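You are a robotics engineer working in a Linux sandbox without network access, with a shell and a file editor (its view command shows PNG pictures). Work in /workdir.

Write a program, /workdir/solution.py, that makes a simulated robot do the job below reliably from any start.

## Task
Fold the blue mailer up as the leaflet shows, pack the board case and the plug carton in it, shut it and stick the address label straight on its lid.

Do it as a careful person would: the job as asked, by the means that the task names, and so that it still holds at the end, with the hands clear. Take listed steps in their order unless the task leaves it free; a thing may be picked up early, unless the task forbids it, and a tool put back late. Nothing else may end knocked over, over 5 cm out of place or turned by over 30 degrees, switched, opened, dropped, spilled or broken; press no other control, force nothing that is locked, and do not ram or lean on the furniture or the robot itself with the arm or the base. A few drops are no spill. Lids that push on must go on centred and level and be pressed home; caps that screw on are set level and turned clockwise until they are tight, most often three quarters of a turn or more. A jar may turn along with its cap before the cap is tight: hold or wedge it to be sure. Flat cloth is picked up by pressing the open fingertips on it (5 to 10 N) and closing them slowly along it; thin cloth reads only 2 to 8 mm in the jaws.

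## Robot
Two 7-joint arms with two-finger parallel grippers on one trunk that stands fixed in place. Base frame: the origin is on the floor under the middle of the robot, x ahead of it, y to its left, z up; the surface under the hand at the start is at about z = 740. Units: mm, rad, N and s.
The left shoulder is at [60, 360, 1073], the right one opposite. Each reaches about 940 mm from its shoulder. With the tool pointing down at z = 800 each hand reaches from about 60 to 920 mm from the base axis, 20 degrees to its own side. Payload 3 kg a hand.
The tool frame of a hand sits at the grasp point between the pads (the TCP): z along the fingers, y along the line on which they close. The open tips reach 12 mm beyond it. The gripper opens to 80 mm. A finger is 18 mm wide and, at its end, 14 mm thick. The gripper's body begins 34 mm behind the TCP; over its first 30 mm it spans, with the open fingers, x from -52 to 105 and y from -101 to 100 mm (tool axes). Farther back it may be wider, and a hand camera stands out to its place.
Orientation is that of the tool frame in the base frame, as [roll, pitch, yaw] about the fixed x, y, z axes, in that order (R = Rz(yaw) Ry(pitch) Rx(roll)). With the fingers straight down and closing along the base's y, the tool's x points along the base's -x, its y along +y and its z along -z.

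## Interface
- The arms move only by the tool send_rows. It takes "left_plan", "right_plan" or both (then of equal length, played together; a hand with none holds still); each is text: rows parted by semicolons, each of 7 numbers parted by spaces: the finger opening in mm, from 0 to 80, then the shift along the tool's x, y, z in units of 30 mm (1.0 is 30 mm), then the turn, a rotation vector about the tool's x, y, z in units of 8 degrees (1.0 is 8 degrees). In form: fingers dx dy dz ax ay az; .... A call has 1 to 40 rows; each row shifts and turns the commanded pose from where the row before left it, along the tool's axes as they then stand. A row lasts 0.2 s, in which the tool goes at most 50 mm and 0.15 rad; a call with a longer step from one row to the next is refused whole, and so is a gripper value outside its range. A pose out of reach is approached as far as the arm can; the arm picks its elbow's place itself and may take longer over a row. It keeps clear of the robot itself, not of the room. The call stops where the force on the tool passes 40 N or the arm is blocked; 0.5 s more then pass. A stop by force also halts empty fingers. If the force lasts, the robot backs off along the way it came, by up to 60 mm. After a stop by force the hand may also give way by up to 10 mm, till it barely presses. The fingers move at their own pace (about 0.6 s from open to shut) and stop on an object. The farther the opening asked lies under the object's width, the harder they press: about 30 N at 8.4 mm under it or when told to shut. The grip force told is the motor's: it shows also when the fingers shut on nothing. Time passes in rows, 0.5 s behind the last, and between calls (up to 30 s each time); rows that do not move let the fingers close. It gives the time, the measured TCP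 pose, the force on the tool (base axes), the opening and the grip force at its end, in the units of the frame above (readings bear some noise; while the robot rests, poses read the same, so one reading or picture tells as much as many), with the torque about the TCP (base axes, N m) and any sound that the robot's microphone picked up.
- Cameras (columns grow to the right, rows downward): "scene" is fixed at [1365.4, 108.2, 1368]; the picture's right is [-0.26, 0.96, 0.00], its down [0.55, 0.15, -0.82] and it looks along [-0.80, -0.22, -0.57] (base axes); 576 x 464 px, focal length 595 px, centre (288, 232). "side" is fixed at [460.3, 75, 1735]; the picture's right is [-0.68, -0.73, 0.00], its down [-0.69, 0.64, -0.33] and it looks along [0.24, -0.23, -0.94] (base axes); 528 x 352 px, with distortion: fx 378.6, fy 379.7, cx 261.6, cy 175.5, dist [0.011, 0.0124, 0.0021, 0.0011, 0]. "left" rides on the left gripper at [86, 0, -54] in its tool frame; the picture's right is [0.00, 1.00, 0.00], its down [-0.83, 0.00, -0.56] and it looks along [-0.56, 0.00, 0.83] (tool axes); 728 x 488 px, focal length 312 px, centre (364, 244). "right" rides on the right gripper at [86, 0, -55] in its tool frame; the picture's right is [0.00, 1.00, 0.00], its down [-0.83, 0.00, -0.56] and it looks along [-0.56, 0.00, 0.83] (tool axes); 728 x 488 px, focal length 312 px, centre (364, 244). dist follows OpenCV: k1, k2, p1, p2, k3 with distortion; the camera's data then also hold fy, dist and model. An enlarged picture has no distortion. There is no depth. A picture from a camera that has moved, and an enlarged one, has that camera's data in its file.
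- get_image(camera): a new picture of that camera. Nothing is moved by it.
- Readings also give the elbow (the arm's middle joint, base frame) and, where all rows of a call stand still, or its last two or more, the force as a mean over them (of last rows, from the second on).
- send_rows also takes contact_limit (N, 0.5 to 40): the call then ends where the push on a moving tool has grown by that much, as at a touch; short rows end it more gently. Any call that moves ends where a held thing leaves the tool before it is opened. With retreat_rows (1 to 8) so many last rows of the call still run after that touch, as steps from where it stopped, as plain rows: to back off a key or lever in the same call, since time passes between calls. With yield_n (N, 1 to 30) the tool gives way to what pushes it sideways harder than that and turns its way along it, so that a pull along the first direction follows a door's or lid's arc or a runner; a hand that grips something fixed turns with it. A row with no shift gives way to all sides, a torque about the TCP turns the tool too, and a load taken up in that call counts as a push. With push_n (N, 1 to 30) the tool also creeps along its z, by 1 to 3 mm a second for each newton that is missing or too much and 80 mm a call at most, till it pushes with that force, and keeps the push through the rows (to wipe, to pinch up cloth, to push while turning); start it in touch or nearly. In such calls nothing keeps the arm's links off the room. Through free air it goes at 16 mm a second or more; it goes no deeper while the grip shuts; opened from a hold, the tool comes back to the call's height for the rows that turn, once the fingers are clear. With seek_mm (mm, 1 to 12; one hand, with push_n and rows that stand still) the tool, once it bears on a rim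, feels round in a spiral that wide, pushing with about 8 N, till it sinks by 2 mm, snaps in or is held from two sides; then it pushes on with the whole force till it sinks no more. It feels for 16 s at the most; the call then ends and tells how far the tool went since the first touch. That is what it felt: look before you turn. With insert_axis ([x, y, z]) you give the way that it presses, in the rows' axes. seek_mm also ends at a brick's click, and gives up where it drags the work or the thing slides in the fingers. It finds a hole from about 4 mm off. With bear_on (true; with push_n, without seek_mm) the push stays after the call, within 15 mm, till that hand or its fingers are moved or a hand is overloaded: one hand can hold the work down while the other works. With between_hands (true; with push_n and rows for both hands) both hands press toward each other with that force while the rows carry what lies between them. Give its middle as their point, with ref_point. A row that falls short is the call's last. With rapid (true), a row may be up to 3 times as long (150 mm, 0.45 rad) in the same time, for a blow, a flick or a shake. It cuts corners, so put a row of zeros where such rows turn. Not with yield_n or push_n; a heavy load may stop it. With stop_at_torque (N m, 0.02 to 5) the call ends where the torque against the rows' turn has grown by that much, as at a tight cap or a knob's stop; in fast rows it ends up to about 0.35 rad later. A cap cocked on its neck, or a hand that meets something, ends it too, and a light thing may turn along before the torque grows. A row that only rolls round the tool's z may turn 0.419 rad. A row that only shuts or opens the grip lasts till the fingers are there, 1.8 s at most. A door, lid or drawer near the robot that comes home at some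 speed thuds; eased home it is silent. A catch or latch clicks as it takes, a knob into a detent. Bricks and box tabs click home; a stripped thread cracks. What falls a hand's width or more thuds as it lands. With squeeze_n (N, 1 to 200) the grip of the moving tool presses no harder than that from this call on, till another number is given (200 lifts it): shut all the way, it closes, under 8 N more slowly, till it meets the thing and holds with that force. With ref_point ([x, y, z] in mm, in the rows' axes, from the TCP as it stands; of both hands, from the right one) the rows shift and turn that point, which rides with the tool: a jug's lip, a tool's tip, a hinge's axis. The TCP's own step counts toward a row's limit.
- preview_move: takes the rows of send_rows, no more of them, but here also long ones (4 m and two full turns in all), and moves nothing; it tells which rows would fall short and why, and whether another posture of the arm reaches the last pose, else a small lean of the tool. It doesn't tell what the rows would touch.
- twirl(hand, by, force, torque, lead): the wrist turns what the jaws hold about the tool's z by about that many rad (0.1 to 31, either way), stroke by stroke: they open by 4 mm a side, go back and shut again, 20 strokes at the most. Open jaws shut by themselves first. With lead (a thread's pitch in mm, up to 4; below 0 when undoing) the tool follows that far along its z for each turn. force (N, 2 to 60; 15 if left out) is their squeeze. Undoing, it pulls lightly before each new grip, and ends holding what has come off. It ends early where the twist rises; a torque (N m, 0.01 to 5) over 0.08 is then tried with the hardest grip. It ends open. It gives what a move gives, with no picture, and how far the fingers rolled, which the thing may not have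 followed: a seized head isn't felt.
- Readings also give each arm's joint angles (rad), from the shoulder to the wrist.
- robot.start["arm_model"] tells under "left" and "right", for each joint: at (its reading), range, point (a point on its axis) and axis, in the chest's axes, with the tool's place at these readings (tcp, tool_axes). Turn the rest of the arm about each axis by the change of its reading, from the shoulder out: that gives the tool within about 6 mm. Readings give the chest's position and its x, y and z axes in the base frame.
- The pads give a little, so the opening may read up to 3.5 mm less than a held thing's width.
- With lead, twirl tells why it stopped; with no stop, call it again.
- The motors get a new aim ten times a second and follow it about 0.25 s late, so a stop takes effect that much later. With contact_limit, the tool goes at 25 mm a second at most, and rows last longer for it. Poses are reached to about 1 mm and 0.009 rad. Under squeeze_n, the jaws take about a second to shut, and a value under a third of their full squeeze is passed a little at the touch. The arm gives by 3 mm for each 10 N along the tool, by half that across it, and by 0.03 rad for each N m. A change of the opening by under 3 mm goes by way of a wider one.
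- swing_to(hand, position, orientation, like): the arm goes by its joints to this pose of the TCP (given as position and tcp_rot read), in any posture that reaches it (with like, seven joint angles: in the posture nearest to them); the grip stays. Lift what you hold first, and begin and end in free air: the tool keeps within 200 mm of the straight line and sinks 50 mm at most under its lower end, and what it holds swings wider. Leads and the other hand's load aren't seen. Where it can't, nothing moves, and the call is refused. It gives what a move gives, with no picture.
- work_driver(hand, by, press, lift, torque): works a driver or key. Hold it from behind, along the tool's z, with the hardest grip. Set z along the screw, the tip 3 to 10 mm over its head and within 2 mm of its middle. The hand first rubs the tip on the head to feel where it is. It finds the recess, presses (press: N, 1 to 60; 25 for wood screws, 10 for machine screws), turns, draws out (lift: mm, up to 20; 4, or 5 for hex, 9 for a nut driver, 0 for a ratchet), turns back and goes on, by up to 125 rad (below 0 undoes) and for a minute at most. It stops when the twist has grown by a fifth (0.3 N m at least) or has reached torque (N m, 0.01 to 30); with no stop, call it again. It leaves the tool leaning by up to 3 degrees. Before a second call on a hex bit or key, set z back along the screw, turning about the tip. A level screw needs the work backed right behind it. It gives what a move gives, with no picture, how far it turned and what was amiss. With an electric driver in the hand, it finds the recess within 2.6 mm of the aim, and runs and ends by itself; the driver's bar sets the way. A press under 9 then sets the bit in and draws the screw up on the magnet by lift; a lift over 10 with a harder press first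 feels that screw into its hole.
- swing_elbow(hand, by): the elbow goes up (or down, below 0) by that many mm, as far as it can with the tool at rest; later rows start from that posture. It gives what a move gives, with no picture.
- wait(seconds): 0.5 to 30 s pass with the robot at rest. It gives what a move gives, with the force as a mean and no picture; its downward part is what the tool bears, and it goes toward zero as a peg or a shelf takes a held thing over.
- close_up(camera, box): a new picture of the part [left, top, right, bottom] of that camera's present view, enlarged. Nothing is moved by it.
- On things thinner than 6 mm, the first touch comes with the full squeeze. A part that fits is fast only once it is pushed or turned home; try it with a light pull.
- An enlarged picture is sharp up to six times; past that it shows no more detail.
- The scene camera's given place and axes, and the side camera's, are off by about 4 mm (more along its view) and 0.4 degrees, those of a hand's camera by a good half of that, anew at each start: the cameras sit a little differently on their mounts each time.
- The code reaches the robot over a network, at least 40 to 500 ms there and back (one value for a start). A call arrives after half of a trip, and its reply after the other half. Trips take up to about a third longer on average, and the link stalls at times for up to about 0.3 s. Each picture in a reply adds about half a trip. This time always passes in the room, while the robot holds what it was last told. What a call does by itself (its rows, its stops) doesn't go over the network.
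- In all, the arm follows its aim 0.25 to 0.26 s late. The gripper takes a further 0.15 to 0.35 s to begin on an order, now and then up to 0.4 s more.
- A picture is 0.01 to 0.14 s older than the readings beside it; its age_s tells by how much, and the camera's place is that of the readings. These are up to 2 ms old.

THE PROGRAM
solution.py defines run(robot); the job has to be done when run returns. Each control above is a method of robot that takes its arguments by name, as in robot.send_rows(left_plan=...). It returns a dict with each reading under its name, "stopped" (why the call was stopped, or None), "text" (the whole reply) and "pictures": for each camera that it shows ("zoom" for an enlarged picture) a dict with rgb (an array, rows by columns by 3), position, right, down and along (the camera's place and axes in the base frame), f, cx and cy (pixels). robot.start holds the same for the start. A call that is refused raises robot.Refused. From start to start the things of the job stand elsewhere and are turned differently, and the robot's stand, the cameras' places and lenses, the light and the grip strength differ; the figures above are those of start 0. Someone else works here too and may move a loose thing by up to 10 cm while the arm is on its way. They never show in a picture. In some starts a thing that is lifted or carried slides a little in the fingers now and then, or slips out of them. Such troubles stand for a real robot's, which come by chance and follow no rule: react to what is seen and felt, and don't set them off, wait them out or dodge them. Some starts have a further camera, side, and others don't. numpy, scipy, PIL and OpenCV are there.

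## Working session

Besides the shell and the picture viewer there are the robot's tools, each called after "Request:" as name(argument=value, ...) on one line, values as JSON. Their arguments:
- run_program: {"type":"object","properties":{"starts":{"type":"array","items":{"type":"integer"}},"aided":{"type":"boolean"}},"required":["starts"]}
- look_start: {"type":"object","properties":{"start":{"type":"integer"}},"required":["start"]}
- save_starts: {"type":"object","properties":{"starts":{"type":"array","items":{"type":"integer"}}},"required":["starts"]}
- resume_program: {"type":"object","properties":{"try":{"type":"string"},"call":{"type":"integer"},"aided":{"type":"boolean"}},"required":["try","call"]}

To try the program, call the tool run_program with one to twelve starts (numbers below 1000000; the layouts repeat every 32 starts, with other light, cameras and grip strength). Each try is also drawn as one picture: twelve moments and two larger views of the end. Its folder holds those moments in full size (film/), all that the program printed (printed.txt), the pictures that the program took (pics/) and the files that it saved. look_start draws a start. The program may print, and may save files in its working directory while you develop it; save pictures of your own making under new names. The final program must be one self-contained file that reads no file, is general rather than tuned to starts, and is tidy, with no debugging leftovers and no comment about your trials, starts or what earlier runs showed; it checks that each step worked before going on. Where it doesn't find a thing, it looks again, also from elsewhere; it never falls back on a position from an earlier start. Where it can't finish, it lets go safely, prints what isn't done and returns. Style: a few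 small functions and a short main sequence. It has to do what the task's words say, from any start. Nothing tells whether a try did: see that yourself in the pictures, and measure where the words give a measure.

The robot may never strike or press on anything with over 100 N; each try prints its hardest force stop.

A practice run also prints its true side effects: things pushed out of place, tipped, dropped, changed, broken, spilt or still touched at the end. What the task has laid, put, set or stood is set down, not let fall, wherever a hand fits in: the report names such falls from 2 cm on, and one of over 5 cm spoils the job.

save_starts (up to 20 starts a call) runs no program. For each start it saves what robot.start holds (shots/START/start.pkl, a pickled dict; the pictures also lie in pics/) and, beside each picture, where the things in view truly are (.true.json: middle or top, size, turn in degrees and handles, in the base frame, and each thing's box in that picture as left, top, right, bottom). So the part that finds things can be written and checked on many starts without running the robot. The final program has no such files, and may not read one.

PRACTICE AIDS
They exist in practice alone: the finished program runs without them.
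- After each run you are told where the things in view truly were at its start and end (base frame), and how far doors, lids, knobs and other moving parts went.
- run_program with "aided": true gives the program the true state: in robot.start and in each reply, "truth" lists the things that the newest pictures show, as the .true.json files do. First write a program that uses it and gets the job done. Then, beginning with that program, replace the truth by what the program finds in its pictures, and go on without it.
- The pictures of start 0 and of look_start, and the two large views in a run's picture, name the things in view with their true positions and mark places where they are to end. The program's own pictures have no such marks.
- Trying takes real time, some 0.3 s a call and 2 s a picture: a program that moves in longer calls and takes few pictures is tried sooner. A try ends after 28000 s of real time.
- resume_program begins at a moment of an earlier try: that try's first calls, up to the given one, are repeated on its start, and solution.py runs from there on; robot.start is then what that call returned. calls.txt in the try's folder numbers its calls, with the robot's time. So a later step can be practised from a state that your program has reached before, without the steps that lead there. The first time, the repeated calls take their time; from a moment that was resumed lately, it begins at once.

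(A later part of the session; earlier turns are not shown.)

View /workdir/dev/scenes0.png

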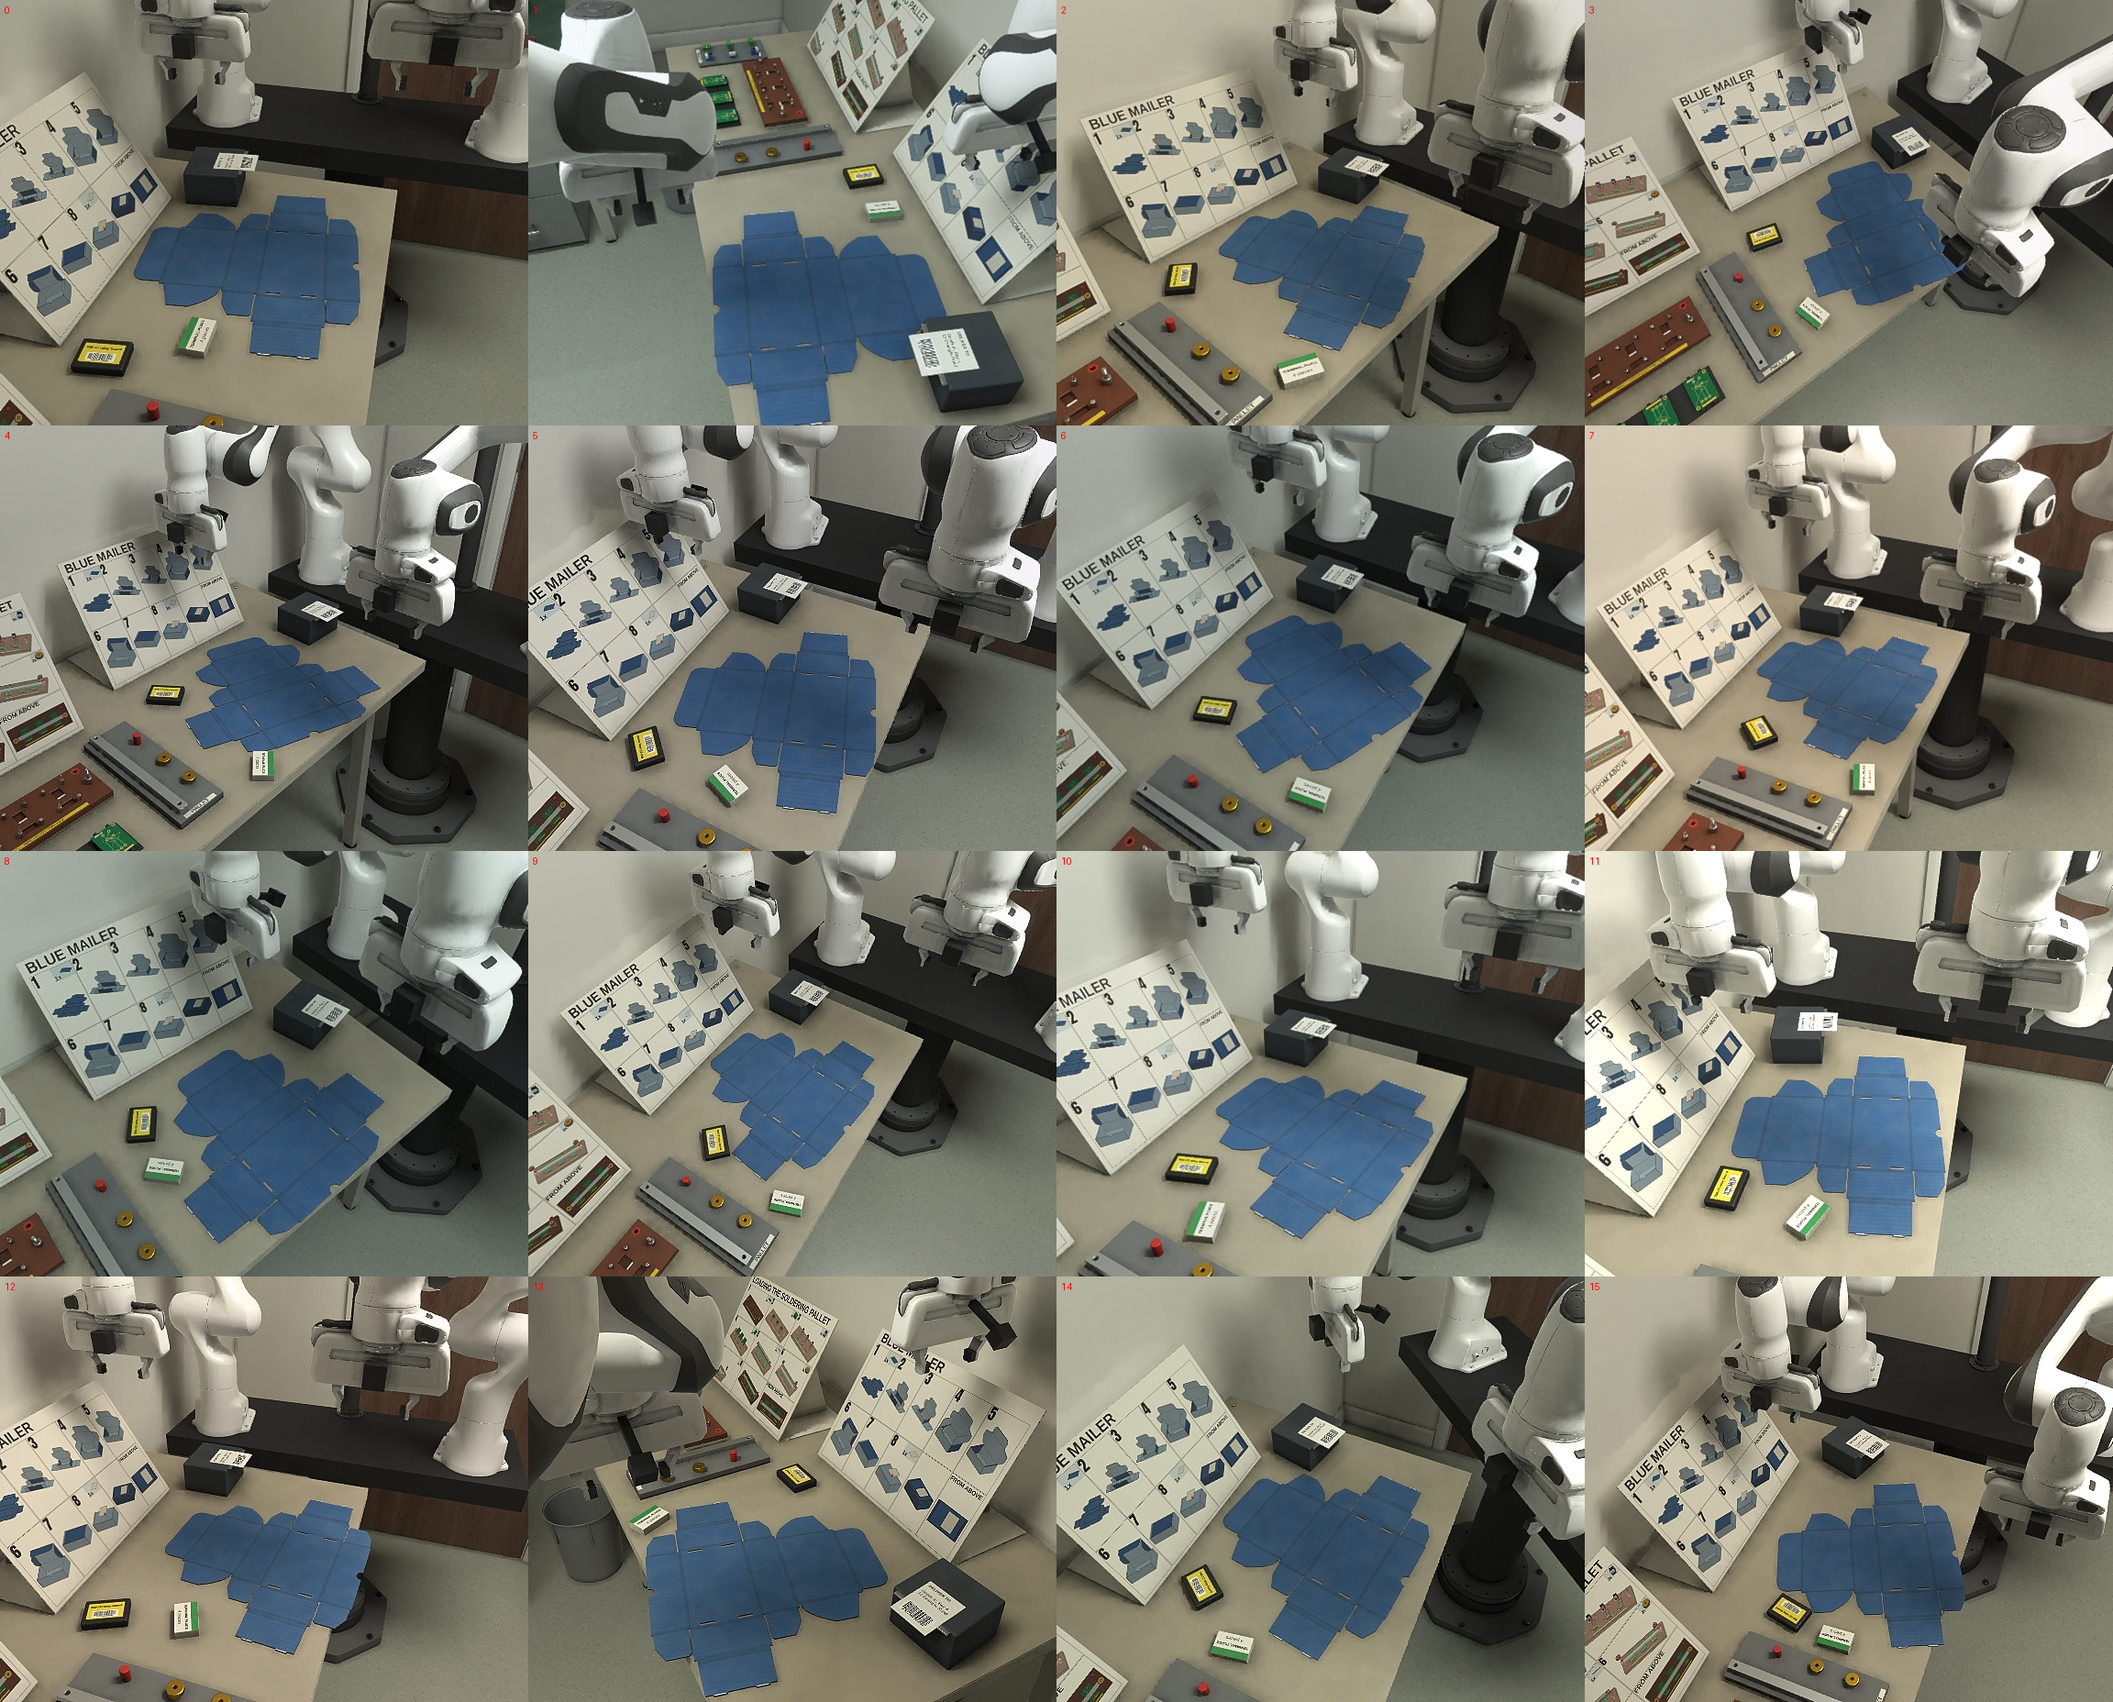

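View /workdir/dev/scenes1.png

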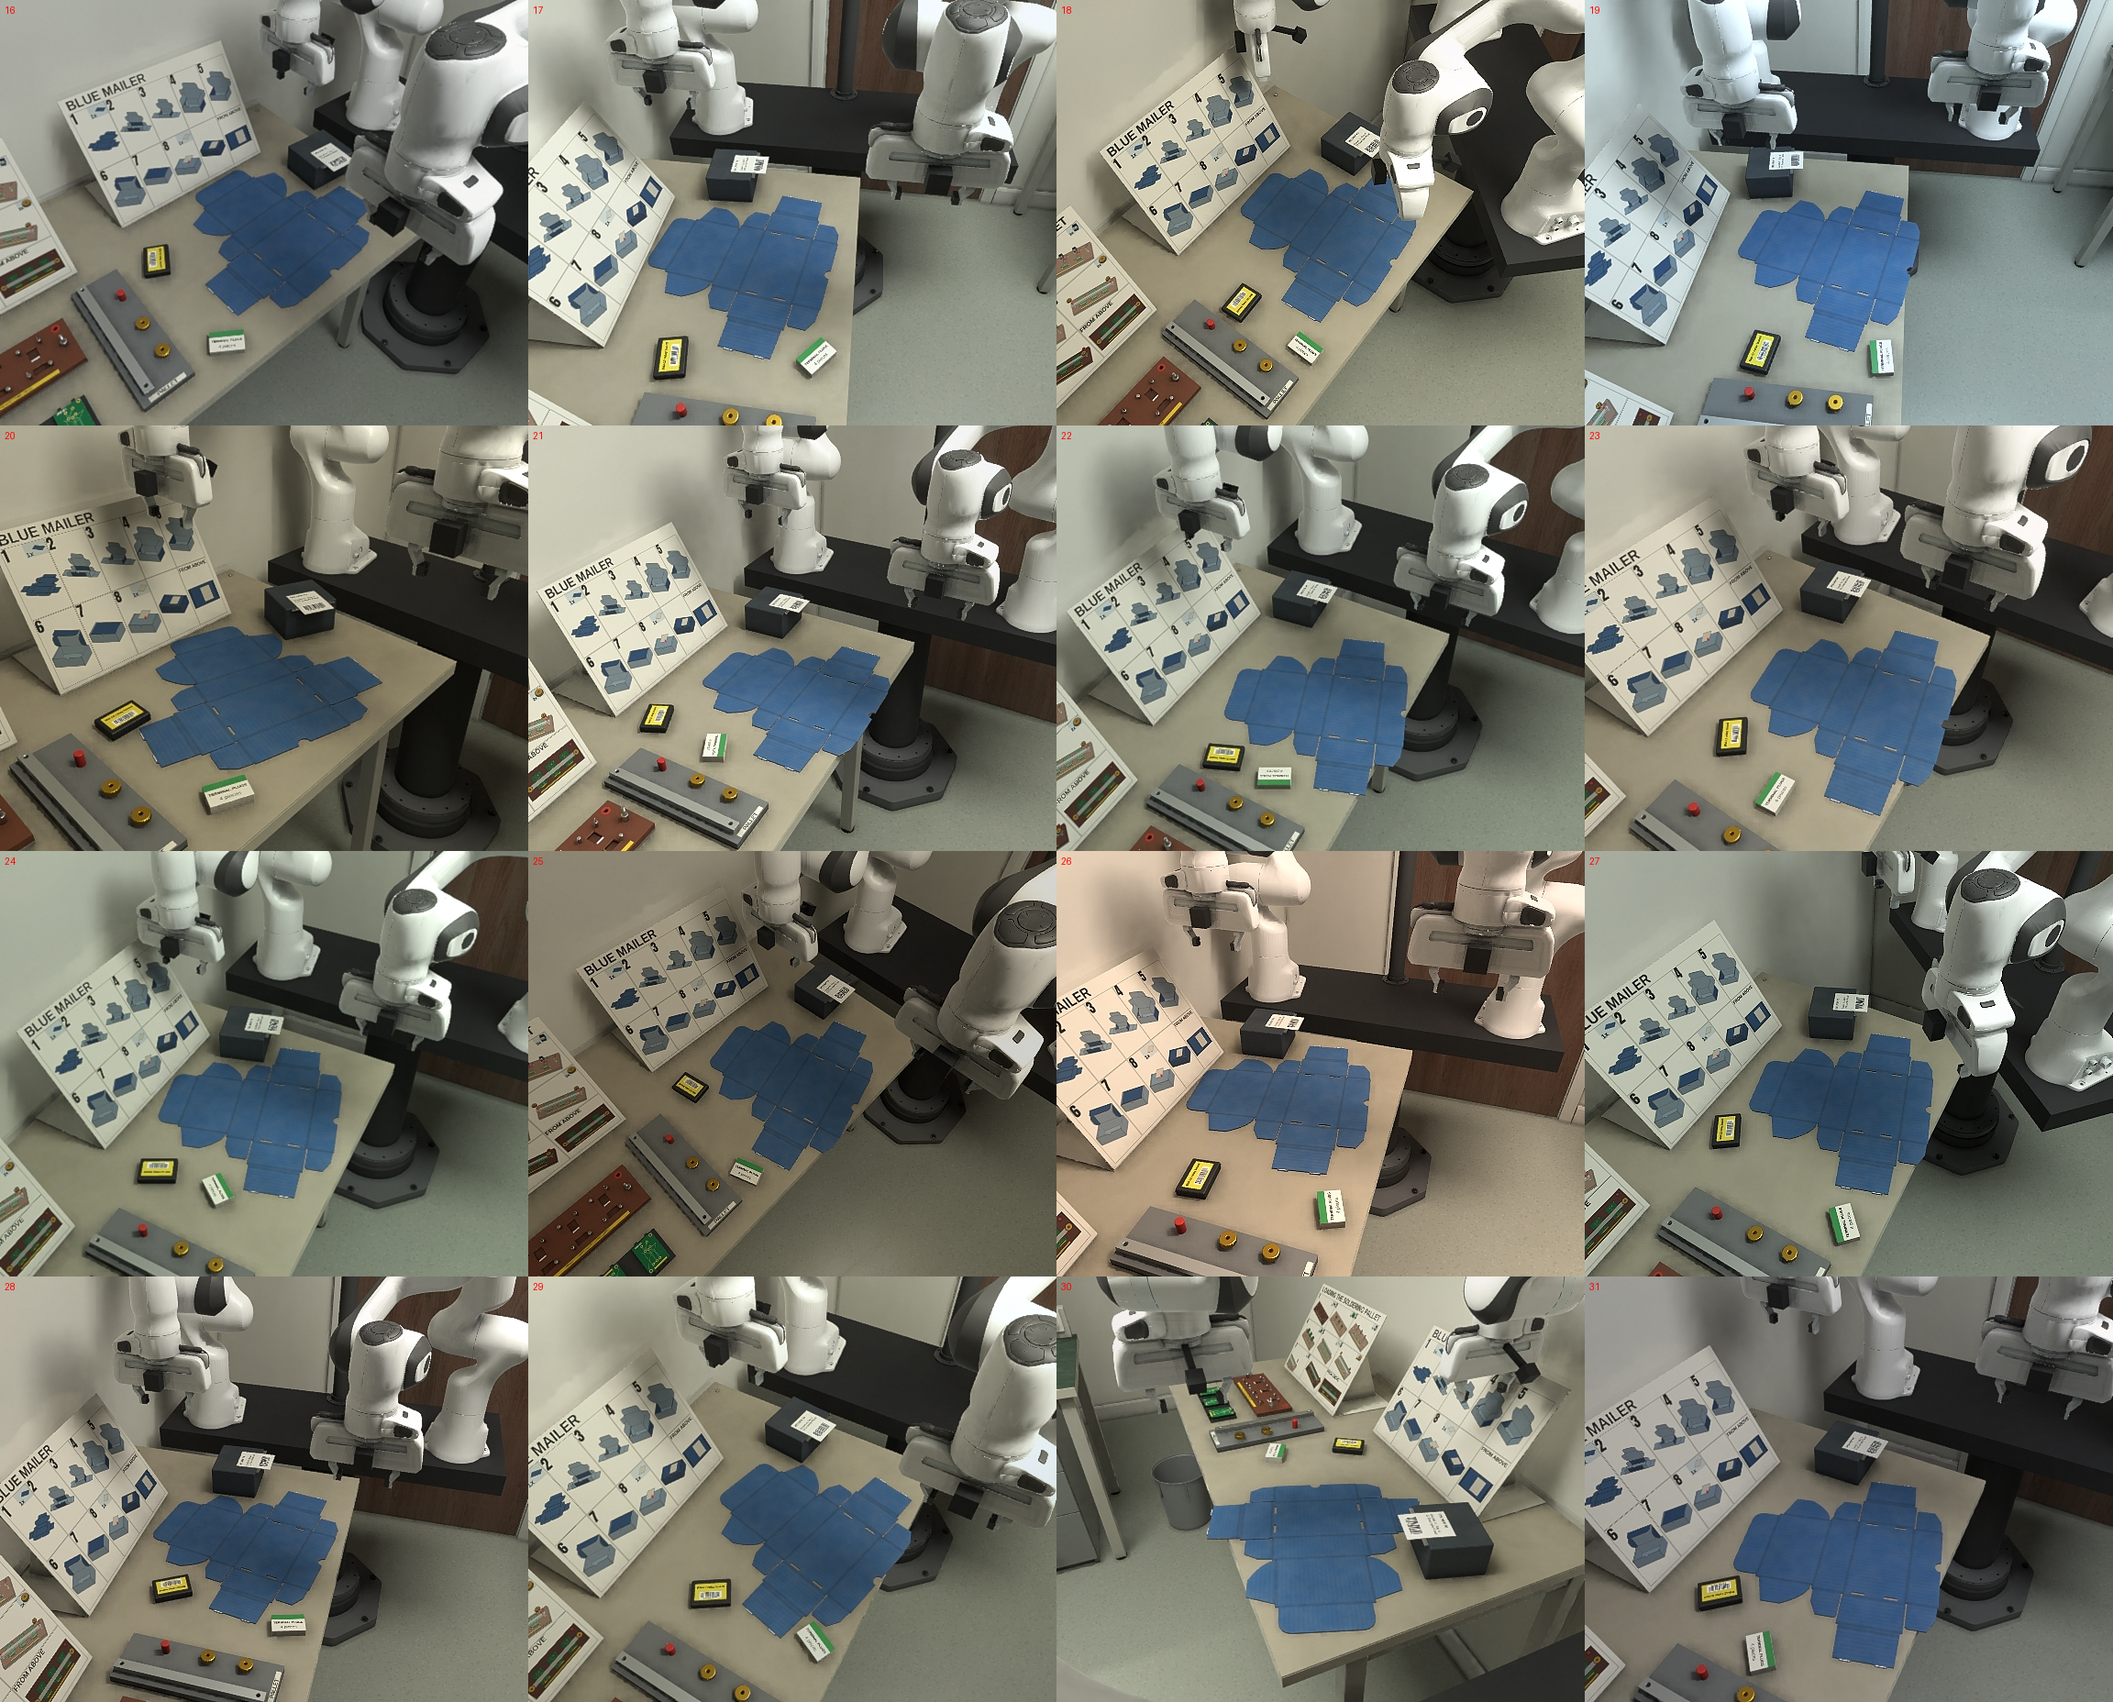

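```bash
cd /workdir; cat > solution.py <<'E'
import numpy as np, json, pickle
from scipy.spatial.transform import Rotation as Rot
from PIL import Image
def pose(r,h):
    return np.array(r[h+'_position'],float), Rot.from_euler('xyz',r[h+'_tcp_rot']).as_matrix()
def plan(p0,R0,p1,R1,g,n):
    rows=[];p,R=p0,R0
    rv=Rot.from_matrix(R0.T@R1).as_rotvec()/n
    for i in range(n):
        d=R.T@((p1-p0)/n)
        rows.append(' '.join(f'{x:.4f}' for x in [g,*(d/30),*(np.degrees(rv)/8)]))
        R=R@Rot.from_rotvec(rv).as_matrix()
    return ';'.join(rows)
def run(robot):
    r=robot.start
    print([a for a in dir(robot) if not a.startswith('_')])
    print(json.dumps(r.get('truth'),indent=0)[:200])
    def move(h,p,R,g=80):
        nonlocal r
        p0,R0=pose(r,h)
        n=int(max(np.linalg.norm(p-p0)/40,Rot.from_matrix(R0.T@R).magnitude()/0.13))+1
        r=robot.send_rows(**{h+'_plan':plan(p0,R0,np.array(p,float),R,g,n)})
        print(r['text'], r.keys(), r['pictures'].keys())
    D=np.diag([-1.,1,-1])
    Rz=lambda a:Rot.from_euler('z',a,degrees=True).as_matrix()
    Ry=lambda a:Rot.from_euler('y',a,degrees=True).as_matrix()
    move('left',np.array([450,350,1100.]),D)
    z=robot.close_up(camera='side',box=[270,0,430,170]); print(z['text'])
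    move('right',np.array([700,-150,1050.]),Rz(-90)@D@Ry(25))
    r=robot.get_image(camera='right');print(r['text'])
    for b in ([100,0,630,350],):
        robot.close_up(camera='right',box=b)
    move('right',np.array([550,-100,1050.]),D@Ry(-25))
    r=robot.get_image(camera='right')
    for k in ['left_position','right_position']: print(r.get(k))
    for t in r['truth']: print(t)
E
```

```text
(no output)
```

Request:
run_program(starts=[0], aided=true)

```text
start 0: the program crashed; ended at 7 s after 5 calls; force stops 0; side effects: none; picture: runs/003_start0/film.png
truly, at the start (base frame, mm): blue mailer middle [619.0, -42.0, 741.0], turned -171.0 degrees; board case middle [910.0, -261.0, 748.0], turned 99.0 degrees; blue mailer inside top [619.0, -46.0, 743.0], turned -171.0 degrees; plug carton middle [837.0, -142.0, 748.0], turned -177.0 degrees; address label middle [420.0, -212.0, 815.0], turned -172.0 degrees; label feeder middle [425.0, -253.0, 777.0], turned -172.0 degrees; blue mailer right lid wing middle [542.0, -227.0, 741.0], turned to 0.0 degrees (shut 90.0, open 0.0); blue mailer right back ear middle [518.0, -143.0, 741.0], turned to 0.0 degrees (shut 90.0, open 0.0); blue mailer lid middle [644.0, -211.0, 741.0], turned to -0.0 degrees (shut 90.0, open 0.0); blue mailer tuck flap middle [656.0, -291.0, 741.0], turned to -0.0 degrees (shut 90.0, open 0.0); leaflet middle [695.0, -433.0, 873.0], turned 180.0 degrees; blue mailer right wall top middle [465.0, -66.0, 741.0], turned to 0.0 degrees (shut 90.0, open 0.0); blue mailer right inner wall middle [433.0, -71.0, 741.0], turned to 0.0 degrees (shut 90.0, open 0.0); blue mailer back wall middle [632.0, -128.0, 741.0], turned to -0.0 degrees (shut 90.0, open 0.0); blue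 mailer right outer wall middle [497.0, -61.0, 741.0], turned to -0.0 degrees (shut 90.0, open 0.0); blue mailer front wall middle [606.0, 42.0, 741.0], turned to 0.0 degrees (shut 90.0, open 0.0)
truly, at the end (base frame, mm): blue mailer middle [619.0, -42.0, 741.0], turned -171.0 degrees; board case middle [910.0, -261.0, 748.0], turned 99.0 degrees; blue mailer inside top [619.0, -46.0, 743.0], turned -171.0 degrees; plug carton middle [837.0, -142.0, 748.0], turned -177.0 degrees; address label middle [420.0, -212.0, 815.0], turned -172.0 degrees; blue mailer left back ear middle [745.0, -109.0, 741.0], turned to 0.0 degrees (shut 90.0, open 0.0); blue mailer left lid wing middle [747.0, -196.0, 741.0], turned to 0.0 degrees (shut 90.0, open 0.0); blue mailer back wall middle [632.0, -128.0, 741.0], turned to -0.0 degrees (shut 90.0, open 0.0); blue mailer lid middle [644.0, -211.0, 741.0], turned to -0.0 degrees (shut 90.0, open 0.0); blue mailer left outer wall middle [740.0, -24.0, 741.0], turned to -0.0 degrees (shut 90.0, open 0.0); blue mailer tuck flap middle [656.0, -291.0, 741.0], turned to -0.0 degrees (shut 90.0, open 0.0); blue mailer left wall top middle [773.0, -19.0, 741.0], turned to 0.0 degrees (shut 90.0, open 0.0); blue mailer left inner wall middle [805.0, -14.0, 741.0], turned to 0.0 degrees (shut 90.0, open 0.0); blue mailer right lid wing middle [542.0, -227.0, 741.0], turned to 0.0 degrees (shut 90.0, open 0.0); leaflet middle [695.0, -433.0, 873.0], turned 180.0 degrees; blue mailer right back ear middle [518.0, -143.0, 741.0], turned to 0.0 degrees (shut 90.0, open 0.0)
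truly, parts that move: blue mailer right lid wing turns from 90 (shut) to 0 (open) degrees: 0 at the start, 0 to 0 on the way, 0 at the end; blue mailer right back ear turns from 90 (shut) to 0 (open) degrees: 0 at the start, 0 to 0 on the way, 0 at the end; blue mailer lid turns from 90 (shut) to 0 (open) degrees: -0 at the start, -0 to -0 on the way, -0 at the end; blue mailer tuck flap turns from 90 (shut) to 0 (open) degrees: -0 at the start, -0 to -0 on the way, -0 at the end; blue mailer right wall top turns from 90 (shut) to 0 (open) degrees: 0 at the start, 0 to 0 on the way, 0 at the end; blue mailer right inner wall turns from 90 (shut) to 0 (open) degrees: 0 at the start, 0 to 0 on the way, 0 at the end; blue mailer back wall turns from 90 (shut) to 0 (open) degrees: -0 at the start, -0 to -0 on the way, -0 at the end; blue mailer right outer wall turns from 90 (shut) to 0 (open) degrees: -0 at the start, -0 to -0 on the way, -0 at the end
.0, 1073.2]
chest axes: [[1.0, 0.0001, -0.0001], [-0.0001, 1.0, 0.0001], [0.0001, -0.0001, 1.0]] dict_keys(['stopped', 'text', 'time', 'left_position', 'left_tcp_rot', 'left_wrist_force', 'left_moment', 'left_grip_width', 'left_finger_force', 'left_joint angles', 'left_elbow', 'right_position', 'right_tcp_rot', 'right_wrist_force', 'right_moment', 'right_grip_width', 'right_finger_force', 'right_joint angles', 'right_elbow', "left joints allow a turn about the tool's z of", 'chest position', 'chest axes', 'truth', 'pictures']) dict_keys([])
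2.09 times; it has an f, cx and cy of its own
time: 5.8
left_position: [453.9, 351.3, 1101.4]
left_tcp_rot: [3.142, 0.0, -3.142]
left_wrist_force: [0.8, -0.6, 0.8]
left_moment: [-0.02, 0.0, 0.05]
left_grip_width: 80.1
left_finger_force: 0.1
left_joint angles: [0.145, -0.499, -0.11, 2.489, -0.058, 1.15, 0.072]
left_elbow: [-17.5, 381.1, 1391.6]
right_position: [698.8, -151.5, 1049.1]
right_tcp_rot: [-3.137, -0.438, 1.569]
right_wrist_force: [-0.9, -0.2, -0.1]
right_moment: [0.03, 0.0, 0.0]
right_grip_width: 79.9
right_finger_force: 0.1
right_joint angles: [0.117, 0.353, 0.117, 1.702, 0.454, 1.038, 1.574]
right_elbow: [241.2, -327.1, 1340.8]
right joints allow a turn about the tool's z of: [0.524, -5.934]
chest position: [-0.2, 0.1, 1073.2]
chest axes: [[1.0, 0.0, 0.0001], [0.0, 1.0, 0.0], [-0.0001, 0.0, 1.0]] dict_keys(['stopped', 'text', 'time', 'left_position', 'left_tcp_rot', 'left_wrist_force', 'left_moment', 'left_grip_width', 'left_finger_force', 'left_joint angles', 'left_elbow', 'right_position', 'right_tcp_rot', 'right_wrist_force', 'right_moment', 'right_grip_width', 'right_finger_force', 'right_joint angles', 'right_elbow', "right joints allow a turn about the tool's z of", 'chest position', 'chest axes', 'truth', 'pictures']) dict_keys([])
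taken
Traceback (most recent call last):
  File "solution.py", line 33, in run
    move('right',np.array([550,-100,1050.]),D@Ry(-25))
    ~~~~^^^^^^^^^^^^^^^^^^^^^^^^^^^^^^^^^^^^^^^^^^^^^^
  File "solution.py", line 20, in move
    p0,R0=pose(r,h)
          ~~~~^^^^^
  File "solution.py", line 5, in pose
    return np.array(r[h+'_position'],float), Rot.from_euler('xyz',r[h+'_tcp_rot']).as_matrix()
                    ~^^^^^^^^^^^^^^^
KeyError: 'right_position'
```

```bash
cd /workdir; ls -R runs | head -40; cat runs/003_start0/calls.txt | cut -c1-200; head -c 600 runs/003_start0/printed.txt
```

```text
runs:
003_start0

runs/003_start0:
calls.txt
film
film.png
pics
printed.txt
solution.py

runs/003_start0/film:
00_0s.png
01_0s.png
02_0s.png
03_6s.png
04_6s.png
05_6s.png
06_6s.png
07_6s.png
08_6s.png
09_7s.png
10_7s.png
11_7s.png

runs/003_start0/pics:
000_left.json
000_left.png
000_right.json
000_right.png
000_scene.json
000_scene.png
000_side.json
000_side.png
002_zoom.json
002_zoom.png
005_right.json
005_right.png
006_zoom.json
006_zoom.png
1 2.1 s send_rows
2 2.3 s close_up
3 5.8 s send_rows
4 6.0 s get_image
5 6.4 s close_up
['Refused', 'start']
[
{
"name": "blue mailer",
"centre": [
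619.0,
-42.0,
741.0
],
"size": [
186.0,
113.0,
3.0
],
"yaw": -171.0,
"tilt": 0,
"foot_top_z": [
740.0,
743.0
]
},
{
"name": "board case",
"centre": [
910.0,
-261
time: 2.1
left_position: [453.7, 351.8, 1101.0]
left_tcp_rot: [-3.14, 0.002, -3.142]
left_wrist_force: [0.9, -0.6, -0.3]
left_moment: [0.03, 0.02, 0.02]
left_grip_width: 80.1
left_finger_force: 0.0
left_joint angles: [0.145, -0.501, -0.113, 2.491, -0.056, 1.148, 0.068]
left_elbow: [-18.0, 382.9, 1389.3]
right_position: [482.1, -263.7, 1019.4]
right_tcp_rot: [3.141, 0.0, -3.14
```

View /workdir/runs/003_start0/pics/006_zoom.png

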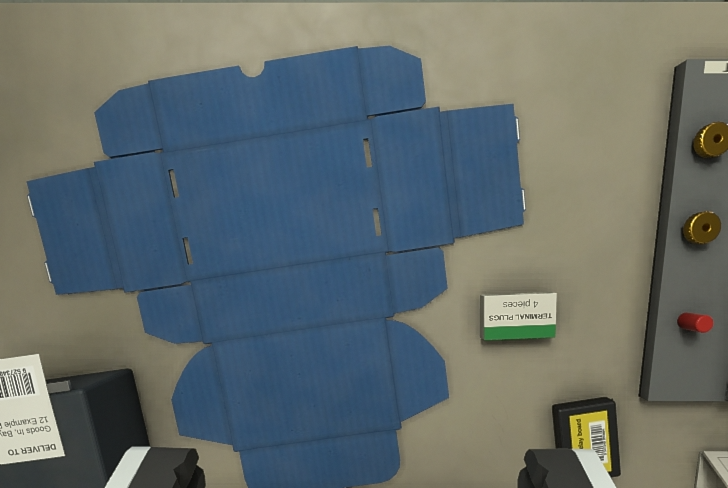

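View /workdir/runs/003_start0/pics/005_right.png

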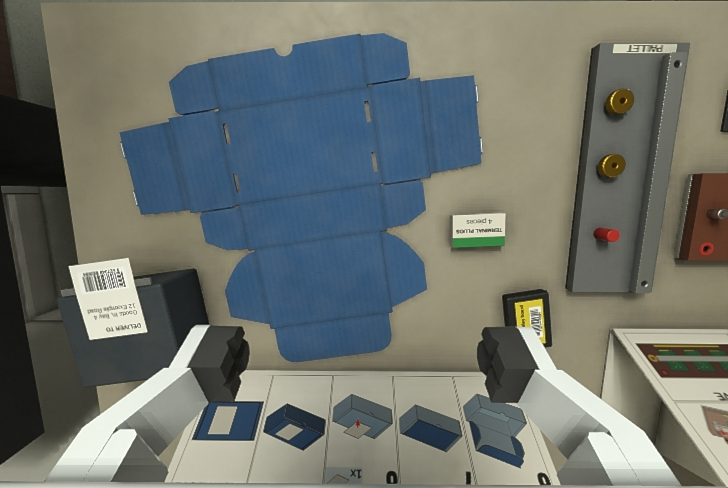

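```bash
cd /workdir; cat > dev/lib0.py <<'E'
import numpy as np, json, pickle, time
from scipy.spatial.transform import Rotation as Rot
from PIL import Image
D=np.diag([-1.,1,-1])
Rz=lambda a:Rot.from_euler('z',a,degrees=True).as_matrix()
Ry=lambda a:Rot.from_euler('y',a,degrees=True).as_matrix()
Rx=lambda a:Rot.from_euler('x',a,degrees=True).as_matrix()
def pose(r,h):
    return np.array(r[h+'_position'],float), Rot.from_euler('xyz',r[h+'_tcp_rot']).as_matrix()
def plan(p0,R0,p1,R1,g,n):
    rows=[];p,R=p0,R0
    rv=Rot.from_matrix(R0.T@R1).as_rotvec()/n
    for i in range(n):
        d=R.T@((p1-p0)/n)
        rows.append(' '.join(f'{x:.4f}' for x in [g,*(d/30),*(np.degrees(rv)/8)]))
        R=R@Rot.from_rotvec(rv).as_matrix()
    return ';'.join(rows)
class B:
    def __init__(s,robot): s.robot=robot; s.r=robot.start
    def move(s,h,p,R,g=80,**k):
        p0,R0=pose(s.r,h);p=np.array(p,float)
        n=int(max(np.linalg.norm(p-p0)/40,Rot.from_matrix(R0.T@R).magnitude()/0.13))+1
        s.r=s.robot.send_rows(**{h+'_plan':plan(p0,R0,p,R,g,n)},**k)
        print(h,p,s.r[h+'_position'],s.r['stopped'],s.r[h+'_wrist_force'])
E
cat dev/lib0.py > solution.py; cat >> solution.py <<'E'
def run(robot):
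    b=B(robot)
    t=time.time()
    b.move('left',[450,350,1100.],D)
    b.move('right',[695,-170,990.],Rz(-90)@D@Ry(-20))
    robot.get_image(camera='right')
    for bx in ([120,30,380,205],[350,30,610,205],[120,170,380,345],[350,170,610,345]):
        robot.close_up(camera='right',box=bx)
    b.move('right',[625,-150,1050.],Rz(-90)@D@Ry(34))
    r=robot.get_image(camera='right')
    pickle.dump(r,open('top.pkl','wb'))
    for bx in ([120,10,380,185],[350,10,610,185],[120,170,380,345],[350,170,610,345]):
        r=robot.close_up(camera='right',box=bx)
    b.move('right',[425,-130,900.],Rz(-90)@D@Ry(-10))
    robot.get_image(camera='right')
    b.move('right',[425,-130,900.],Rz(-90)@D@Ry(-10),g=0)
    robot.get_image(camera='right')
    b.move('right',[560,-30,900.],D,g=30)
    b.move('left',[560,170,900.],Rz(-90)@D@Ry(-50))
    robot.get_image(camera='left')
    b.move('right',[560,-30,900.],Rz(-90)@D,g=30)
    robot.get_image(camera='left')
    print(time.time()-t)
E
```

```text
(no output)
```

Request:
run_program(starts=[0], aided=true)

```text
start 0: the program ran to its end; ended at 31 s after 22 calls; force stops 0; side effects: none; picture: runs/004_start0/film.png
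truly, at the start (base frame, mm): blue mailer middle [619.0, -42.0, 741.0], turned -171.0 degrees; board case middle [910.0, -261.0, 748.0], turned 99.0 degrees; blue mailer inside top [619.0, -46.0, 743.0], turned -171.0 degrees; plug carton middle [837.0, -142.0, 748.0], turned -177.0 degrees; address label middle [420.0, -212.0, 815.0], turned -172.0 degrees; label feeder middle [425.0, -253.0, 777.0], turned -172.0 degrees; blue mailer right lid wing middle [542.0, -227.0, 741.0], turned to 0.0 degrees (shut 90.0, open 0.0); blue mailer right back ear middle [518.0, -143.0, 741.0], turned to 0.0 degrees (shut 90.0, open 0.0); blue mailer lid middle [644.0, -211.0, 741.0], turned to -0.0 degrees (shut 90.0, open 0.0); blue mailer tuck flap middle [656.0, -291.0, 741.0], turned to -0.0 degrees (shut 90.0, open 0.0); leaflet middle [695.0, -433.0, 873.0], turned 180.0 degrees; blue mailer right wall top middle [465.0, -66.0, 741.0], turned to 0.0 degrees (shut 90.0, open 0.0); blue mailer right inner wall middle [433.0, -71.0, 741.0], turned to 0.0 degrees (shut 90.0, open 0.0); blue mailer back wall middle [632.0, -128.0, 741.0], turned to -0.0 degrees (shut 90.0, open 0.0); blue mailer right outer wall middle [497.0, -61.0, 741.0], turned to -0.0 degrees (shut 90.0, open 0.0); blue mailer front wall middle [606.0, 42.0, 741.0], turned to 0.0 degrees (shut 90.0, open 0.0)
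truly, at the end (base frame, mm): blue mailer middle [619.0, -42.0, 741.0], turned -171.0 degrees; board case middle [910.0, -261.0, 748.0], turned 99.0 degrees; blue mailer inside top [619.0, -46.0, 743.0], turned -171.0 degrees; plug carton middle [837.0, -142.0, 748.0], turned -177.0 degrees; address label middle [420.0, -212.0, 815.0], turned -172.0 degrees; blue mailer right outer wall middle [497.0, -61.0, 741.0], turned to -0.0 degrees (shut 90.0, open 0.0); blue mailer front wall middle [606.0, 42.0, 741.0], turned to 0.0 degrees (shut 90.0, open 0.0); blue mailer right front ear middle [493.0, 24.0, 741.0], turned to -0.0 degrees (shut 90.0, open 0.0); blue mailer right wall top middle [465.0, -66.0, 741.0], turned to 0.0 degrees (shut 90.0, open 0.0); blue mailer back wall middle [632.0, -128.0, 741.0], turned to -0.0 degrees (shut 90.0, open 0.0); blue mailer right back ear middle [518.0, -143.0, 741.0], turned to 0.0 degrees (shut 90.0, open 0.0); blue mailer right inner wall middle [433.0, -71.0, 741.0], turned to 0.0 degrees (shut 90.0, open 0.0); blue mailer left outer wall middle [740.0, -24.0, 741.0], turned to -0.0 degrees (shut 90.0, open 0.0); blue mailer left front ear middle [720.0, 58.0, 741.0], turned to -0.0 degrees (shut 90.0, open 0.0); blue mailer right lid wing middle [542.0, -227.0, 741.0], turned to 0.0 degrees (shut 90.0, open 0.0); blue mailer lid middle [644.0, -211.0, 741.0], turned to -0.0 degrees (shut 90.0, open 0.0)
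truly, parts that move: blue mailer right lid wing turns from 90 (shut) to 0 (open) degrees: 0 at the start, 0 to 0 on the way, 0 at the end; blue mailer right back ear turns from 90 (shut) to 0 (open) degrees: 0 at the start, 0 to 0 on the way, 0 at the end; blue mailer lid turns from 90 (shut) to 0 (open) degrees: -0 at the start, -0 to -0 on the way, -0 at the end; blue mailer tuck flap turns from 90 (shut) to 0 (open) degrees: -0 at the start, -0 to -0 on the way, -0 at the end; blue mailer right wall top turns from 90 (shut) to 0 (open) degrees: 0 at the start, 0 to 0 on the way, 0 at the end; blue mailer right inner wall turns from 90 (shut) to 0 (open) degrees: 0 at the start, 0 to 0 on the way, 0 at the end; blue mailer back wall turns from 90 (shut) to 0 (open) degrees: -0 at the start, -0 to -0 on the way, -0 at the end; blue mailer right outer wall turns from 90 (shut) to 0 (open) degrees: -0 at the start, -0 to -0 on the way, -0 at the end
left [ 450.  350. 1100.] [453.7, 351.8, 1101.0] None [0.9, -0.6, -0.3]
right [ 695. -170.  990.] [694.1, -171.7, 988.9] None [0.4, 0.5, 0.0]
right [ 625. -150. 1050.] [624.3, -146.0, 1051.6] None [0.0, -0.2, -0.2]
right [ 425. -130.  900.] [425.9, -127.6, 898.0] None [0.2, 0.0, 0.1]
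right [ 425. -130.  900.] [425.1, -130.3, 900.4] None [0.0, 0.3, 0.0]
right [560. -30. 900.] [559.9, -31.7, 901.7] None [-0.2, 0.6, -0.2]
left [560. 170. 900.] [555.8, 169.6, 899.2] None [-0.3, 1.0, -0.3]
right [560. -30. 900.] [561.3, -31.4, 900.2] None [-0.2, -0.8, -0.1]
50.69365835189819
```

```bash
cd /workdir; ls runs/004_start0/pics/*.png | xargs -n1 basename | tr '\n' ' '; cat > dev/mont.py <<'E'
import sys
from PIL import Image
out=sys.argv[1]; cols=int(sys.argv[2]); fs=sys.argv[3:]
ims=[Image.open(f).convert('RGB') for f in fs]
w=max(i.width for i in ims);h=max(i.height for i in ims)
W=Image.new('RGB',(w*cols,h*((len(ims)+cols-1)//cols)))
for k,i in enumerate(ims): W.paste(i,(w*(k%cols),h*(k//cols)))
W.save(out)
E
cd runs/004_start0/pics; python3 /workdir/dev/mont.py /workdir/dev/a.png 2 $(ls *zoom.png | head -4);python3 /workdir/dev/mont.py /workdir/dev/b.png 2 $(ls *zoom.png | tail -4); python3 /workdir/dev/mont.py /workdir/dev/c.png 2 $(ls *right.png | tail -2) $(ls *left.png | tail -2)
```

```text
000_left.png 000_right.png 000_scene.png 000_side.png 004_right.png 005_zoom.png 006_zoom.png 007_zoom.png 008_zoom.png 010_right.png 012_zoom.png 013_zoom.png 014_zoom.png 015_zoom.png 018_right.png 020_right.png 024_left.png 027_left.png 
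```

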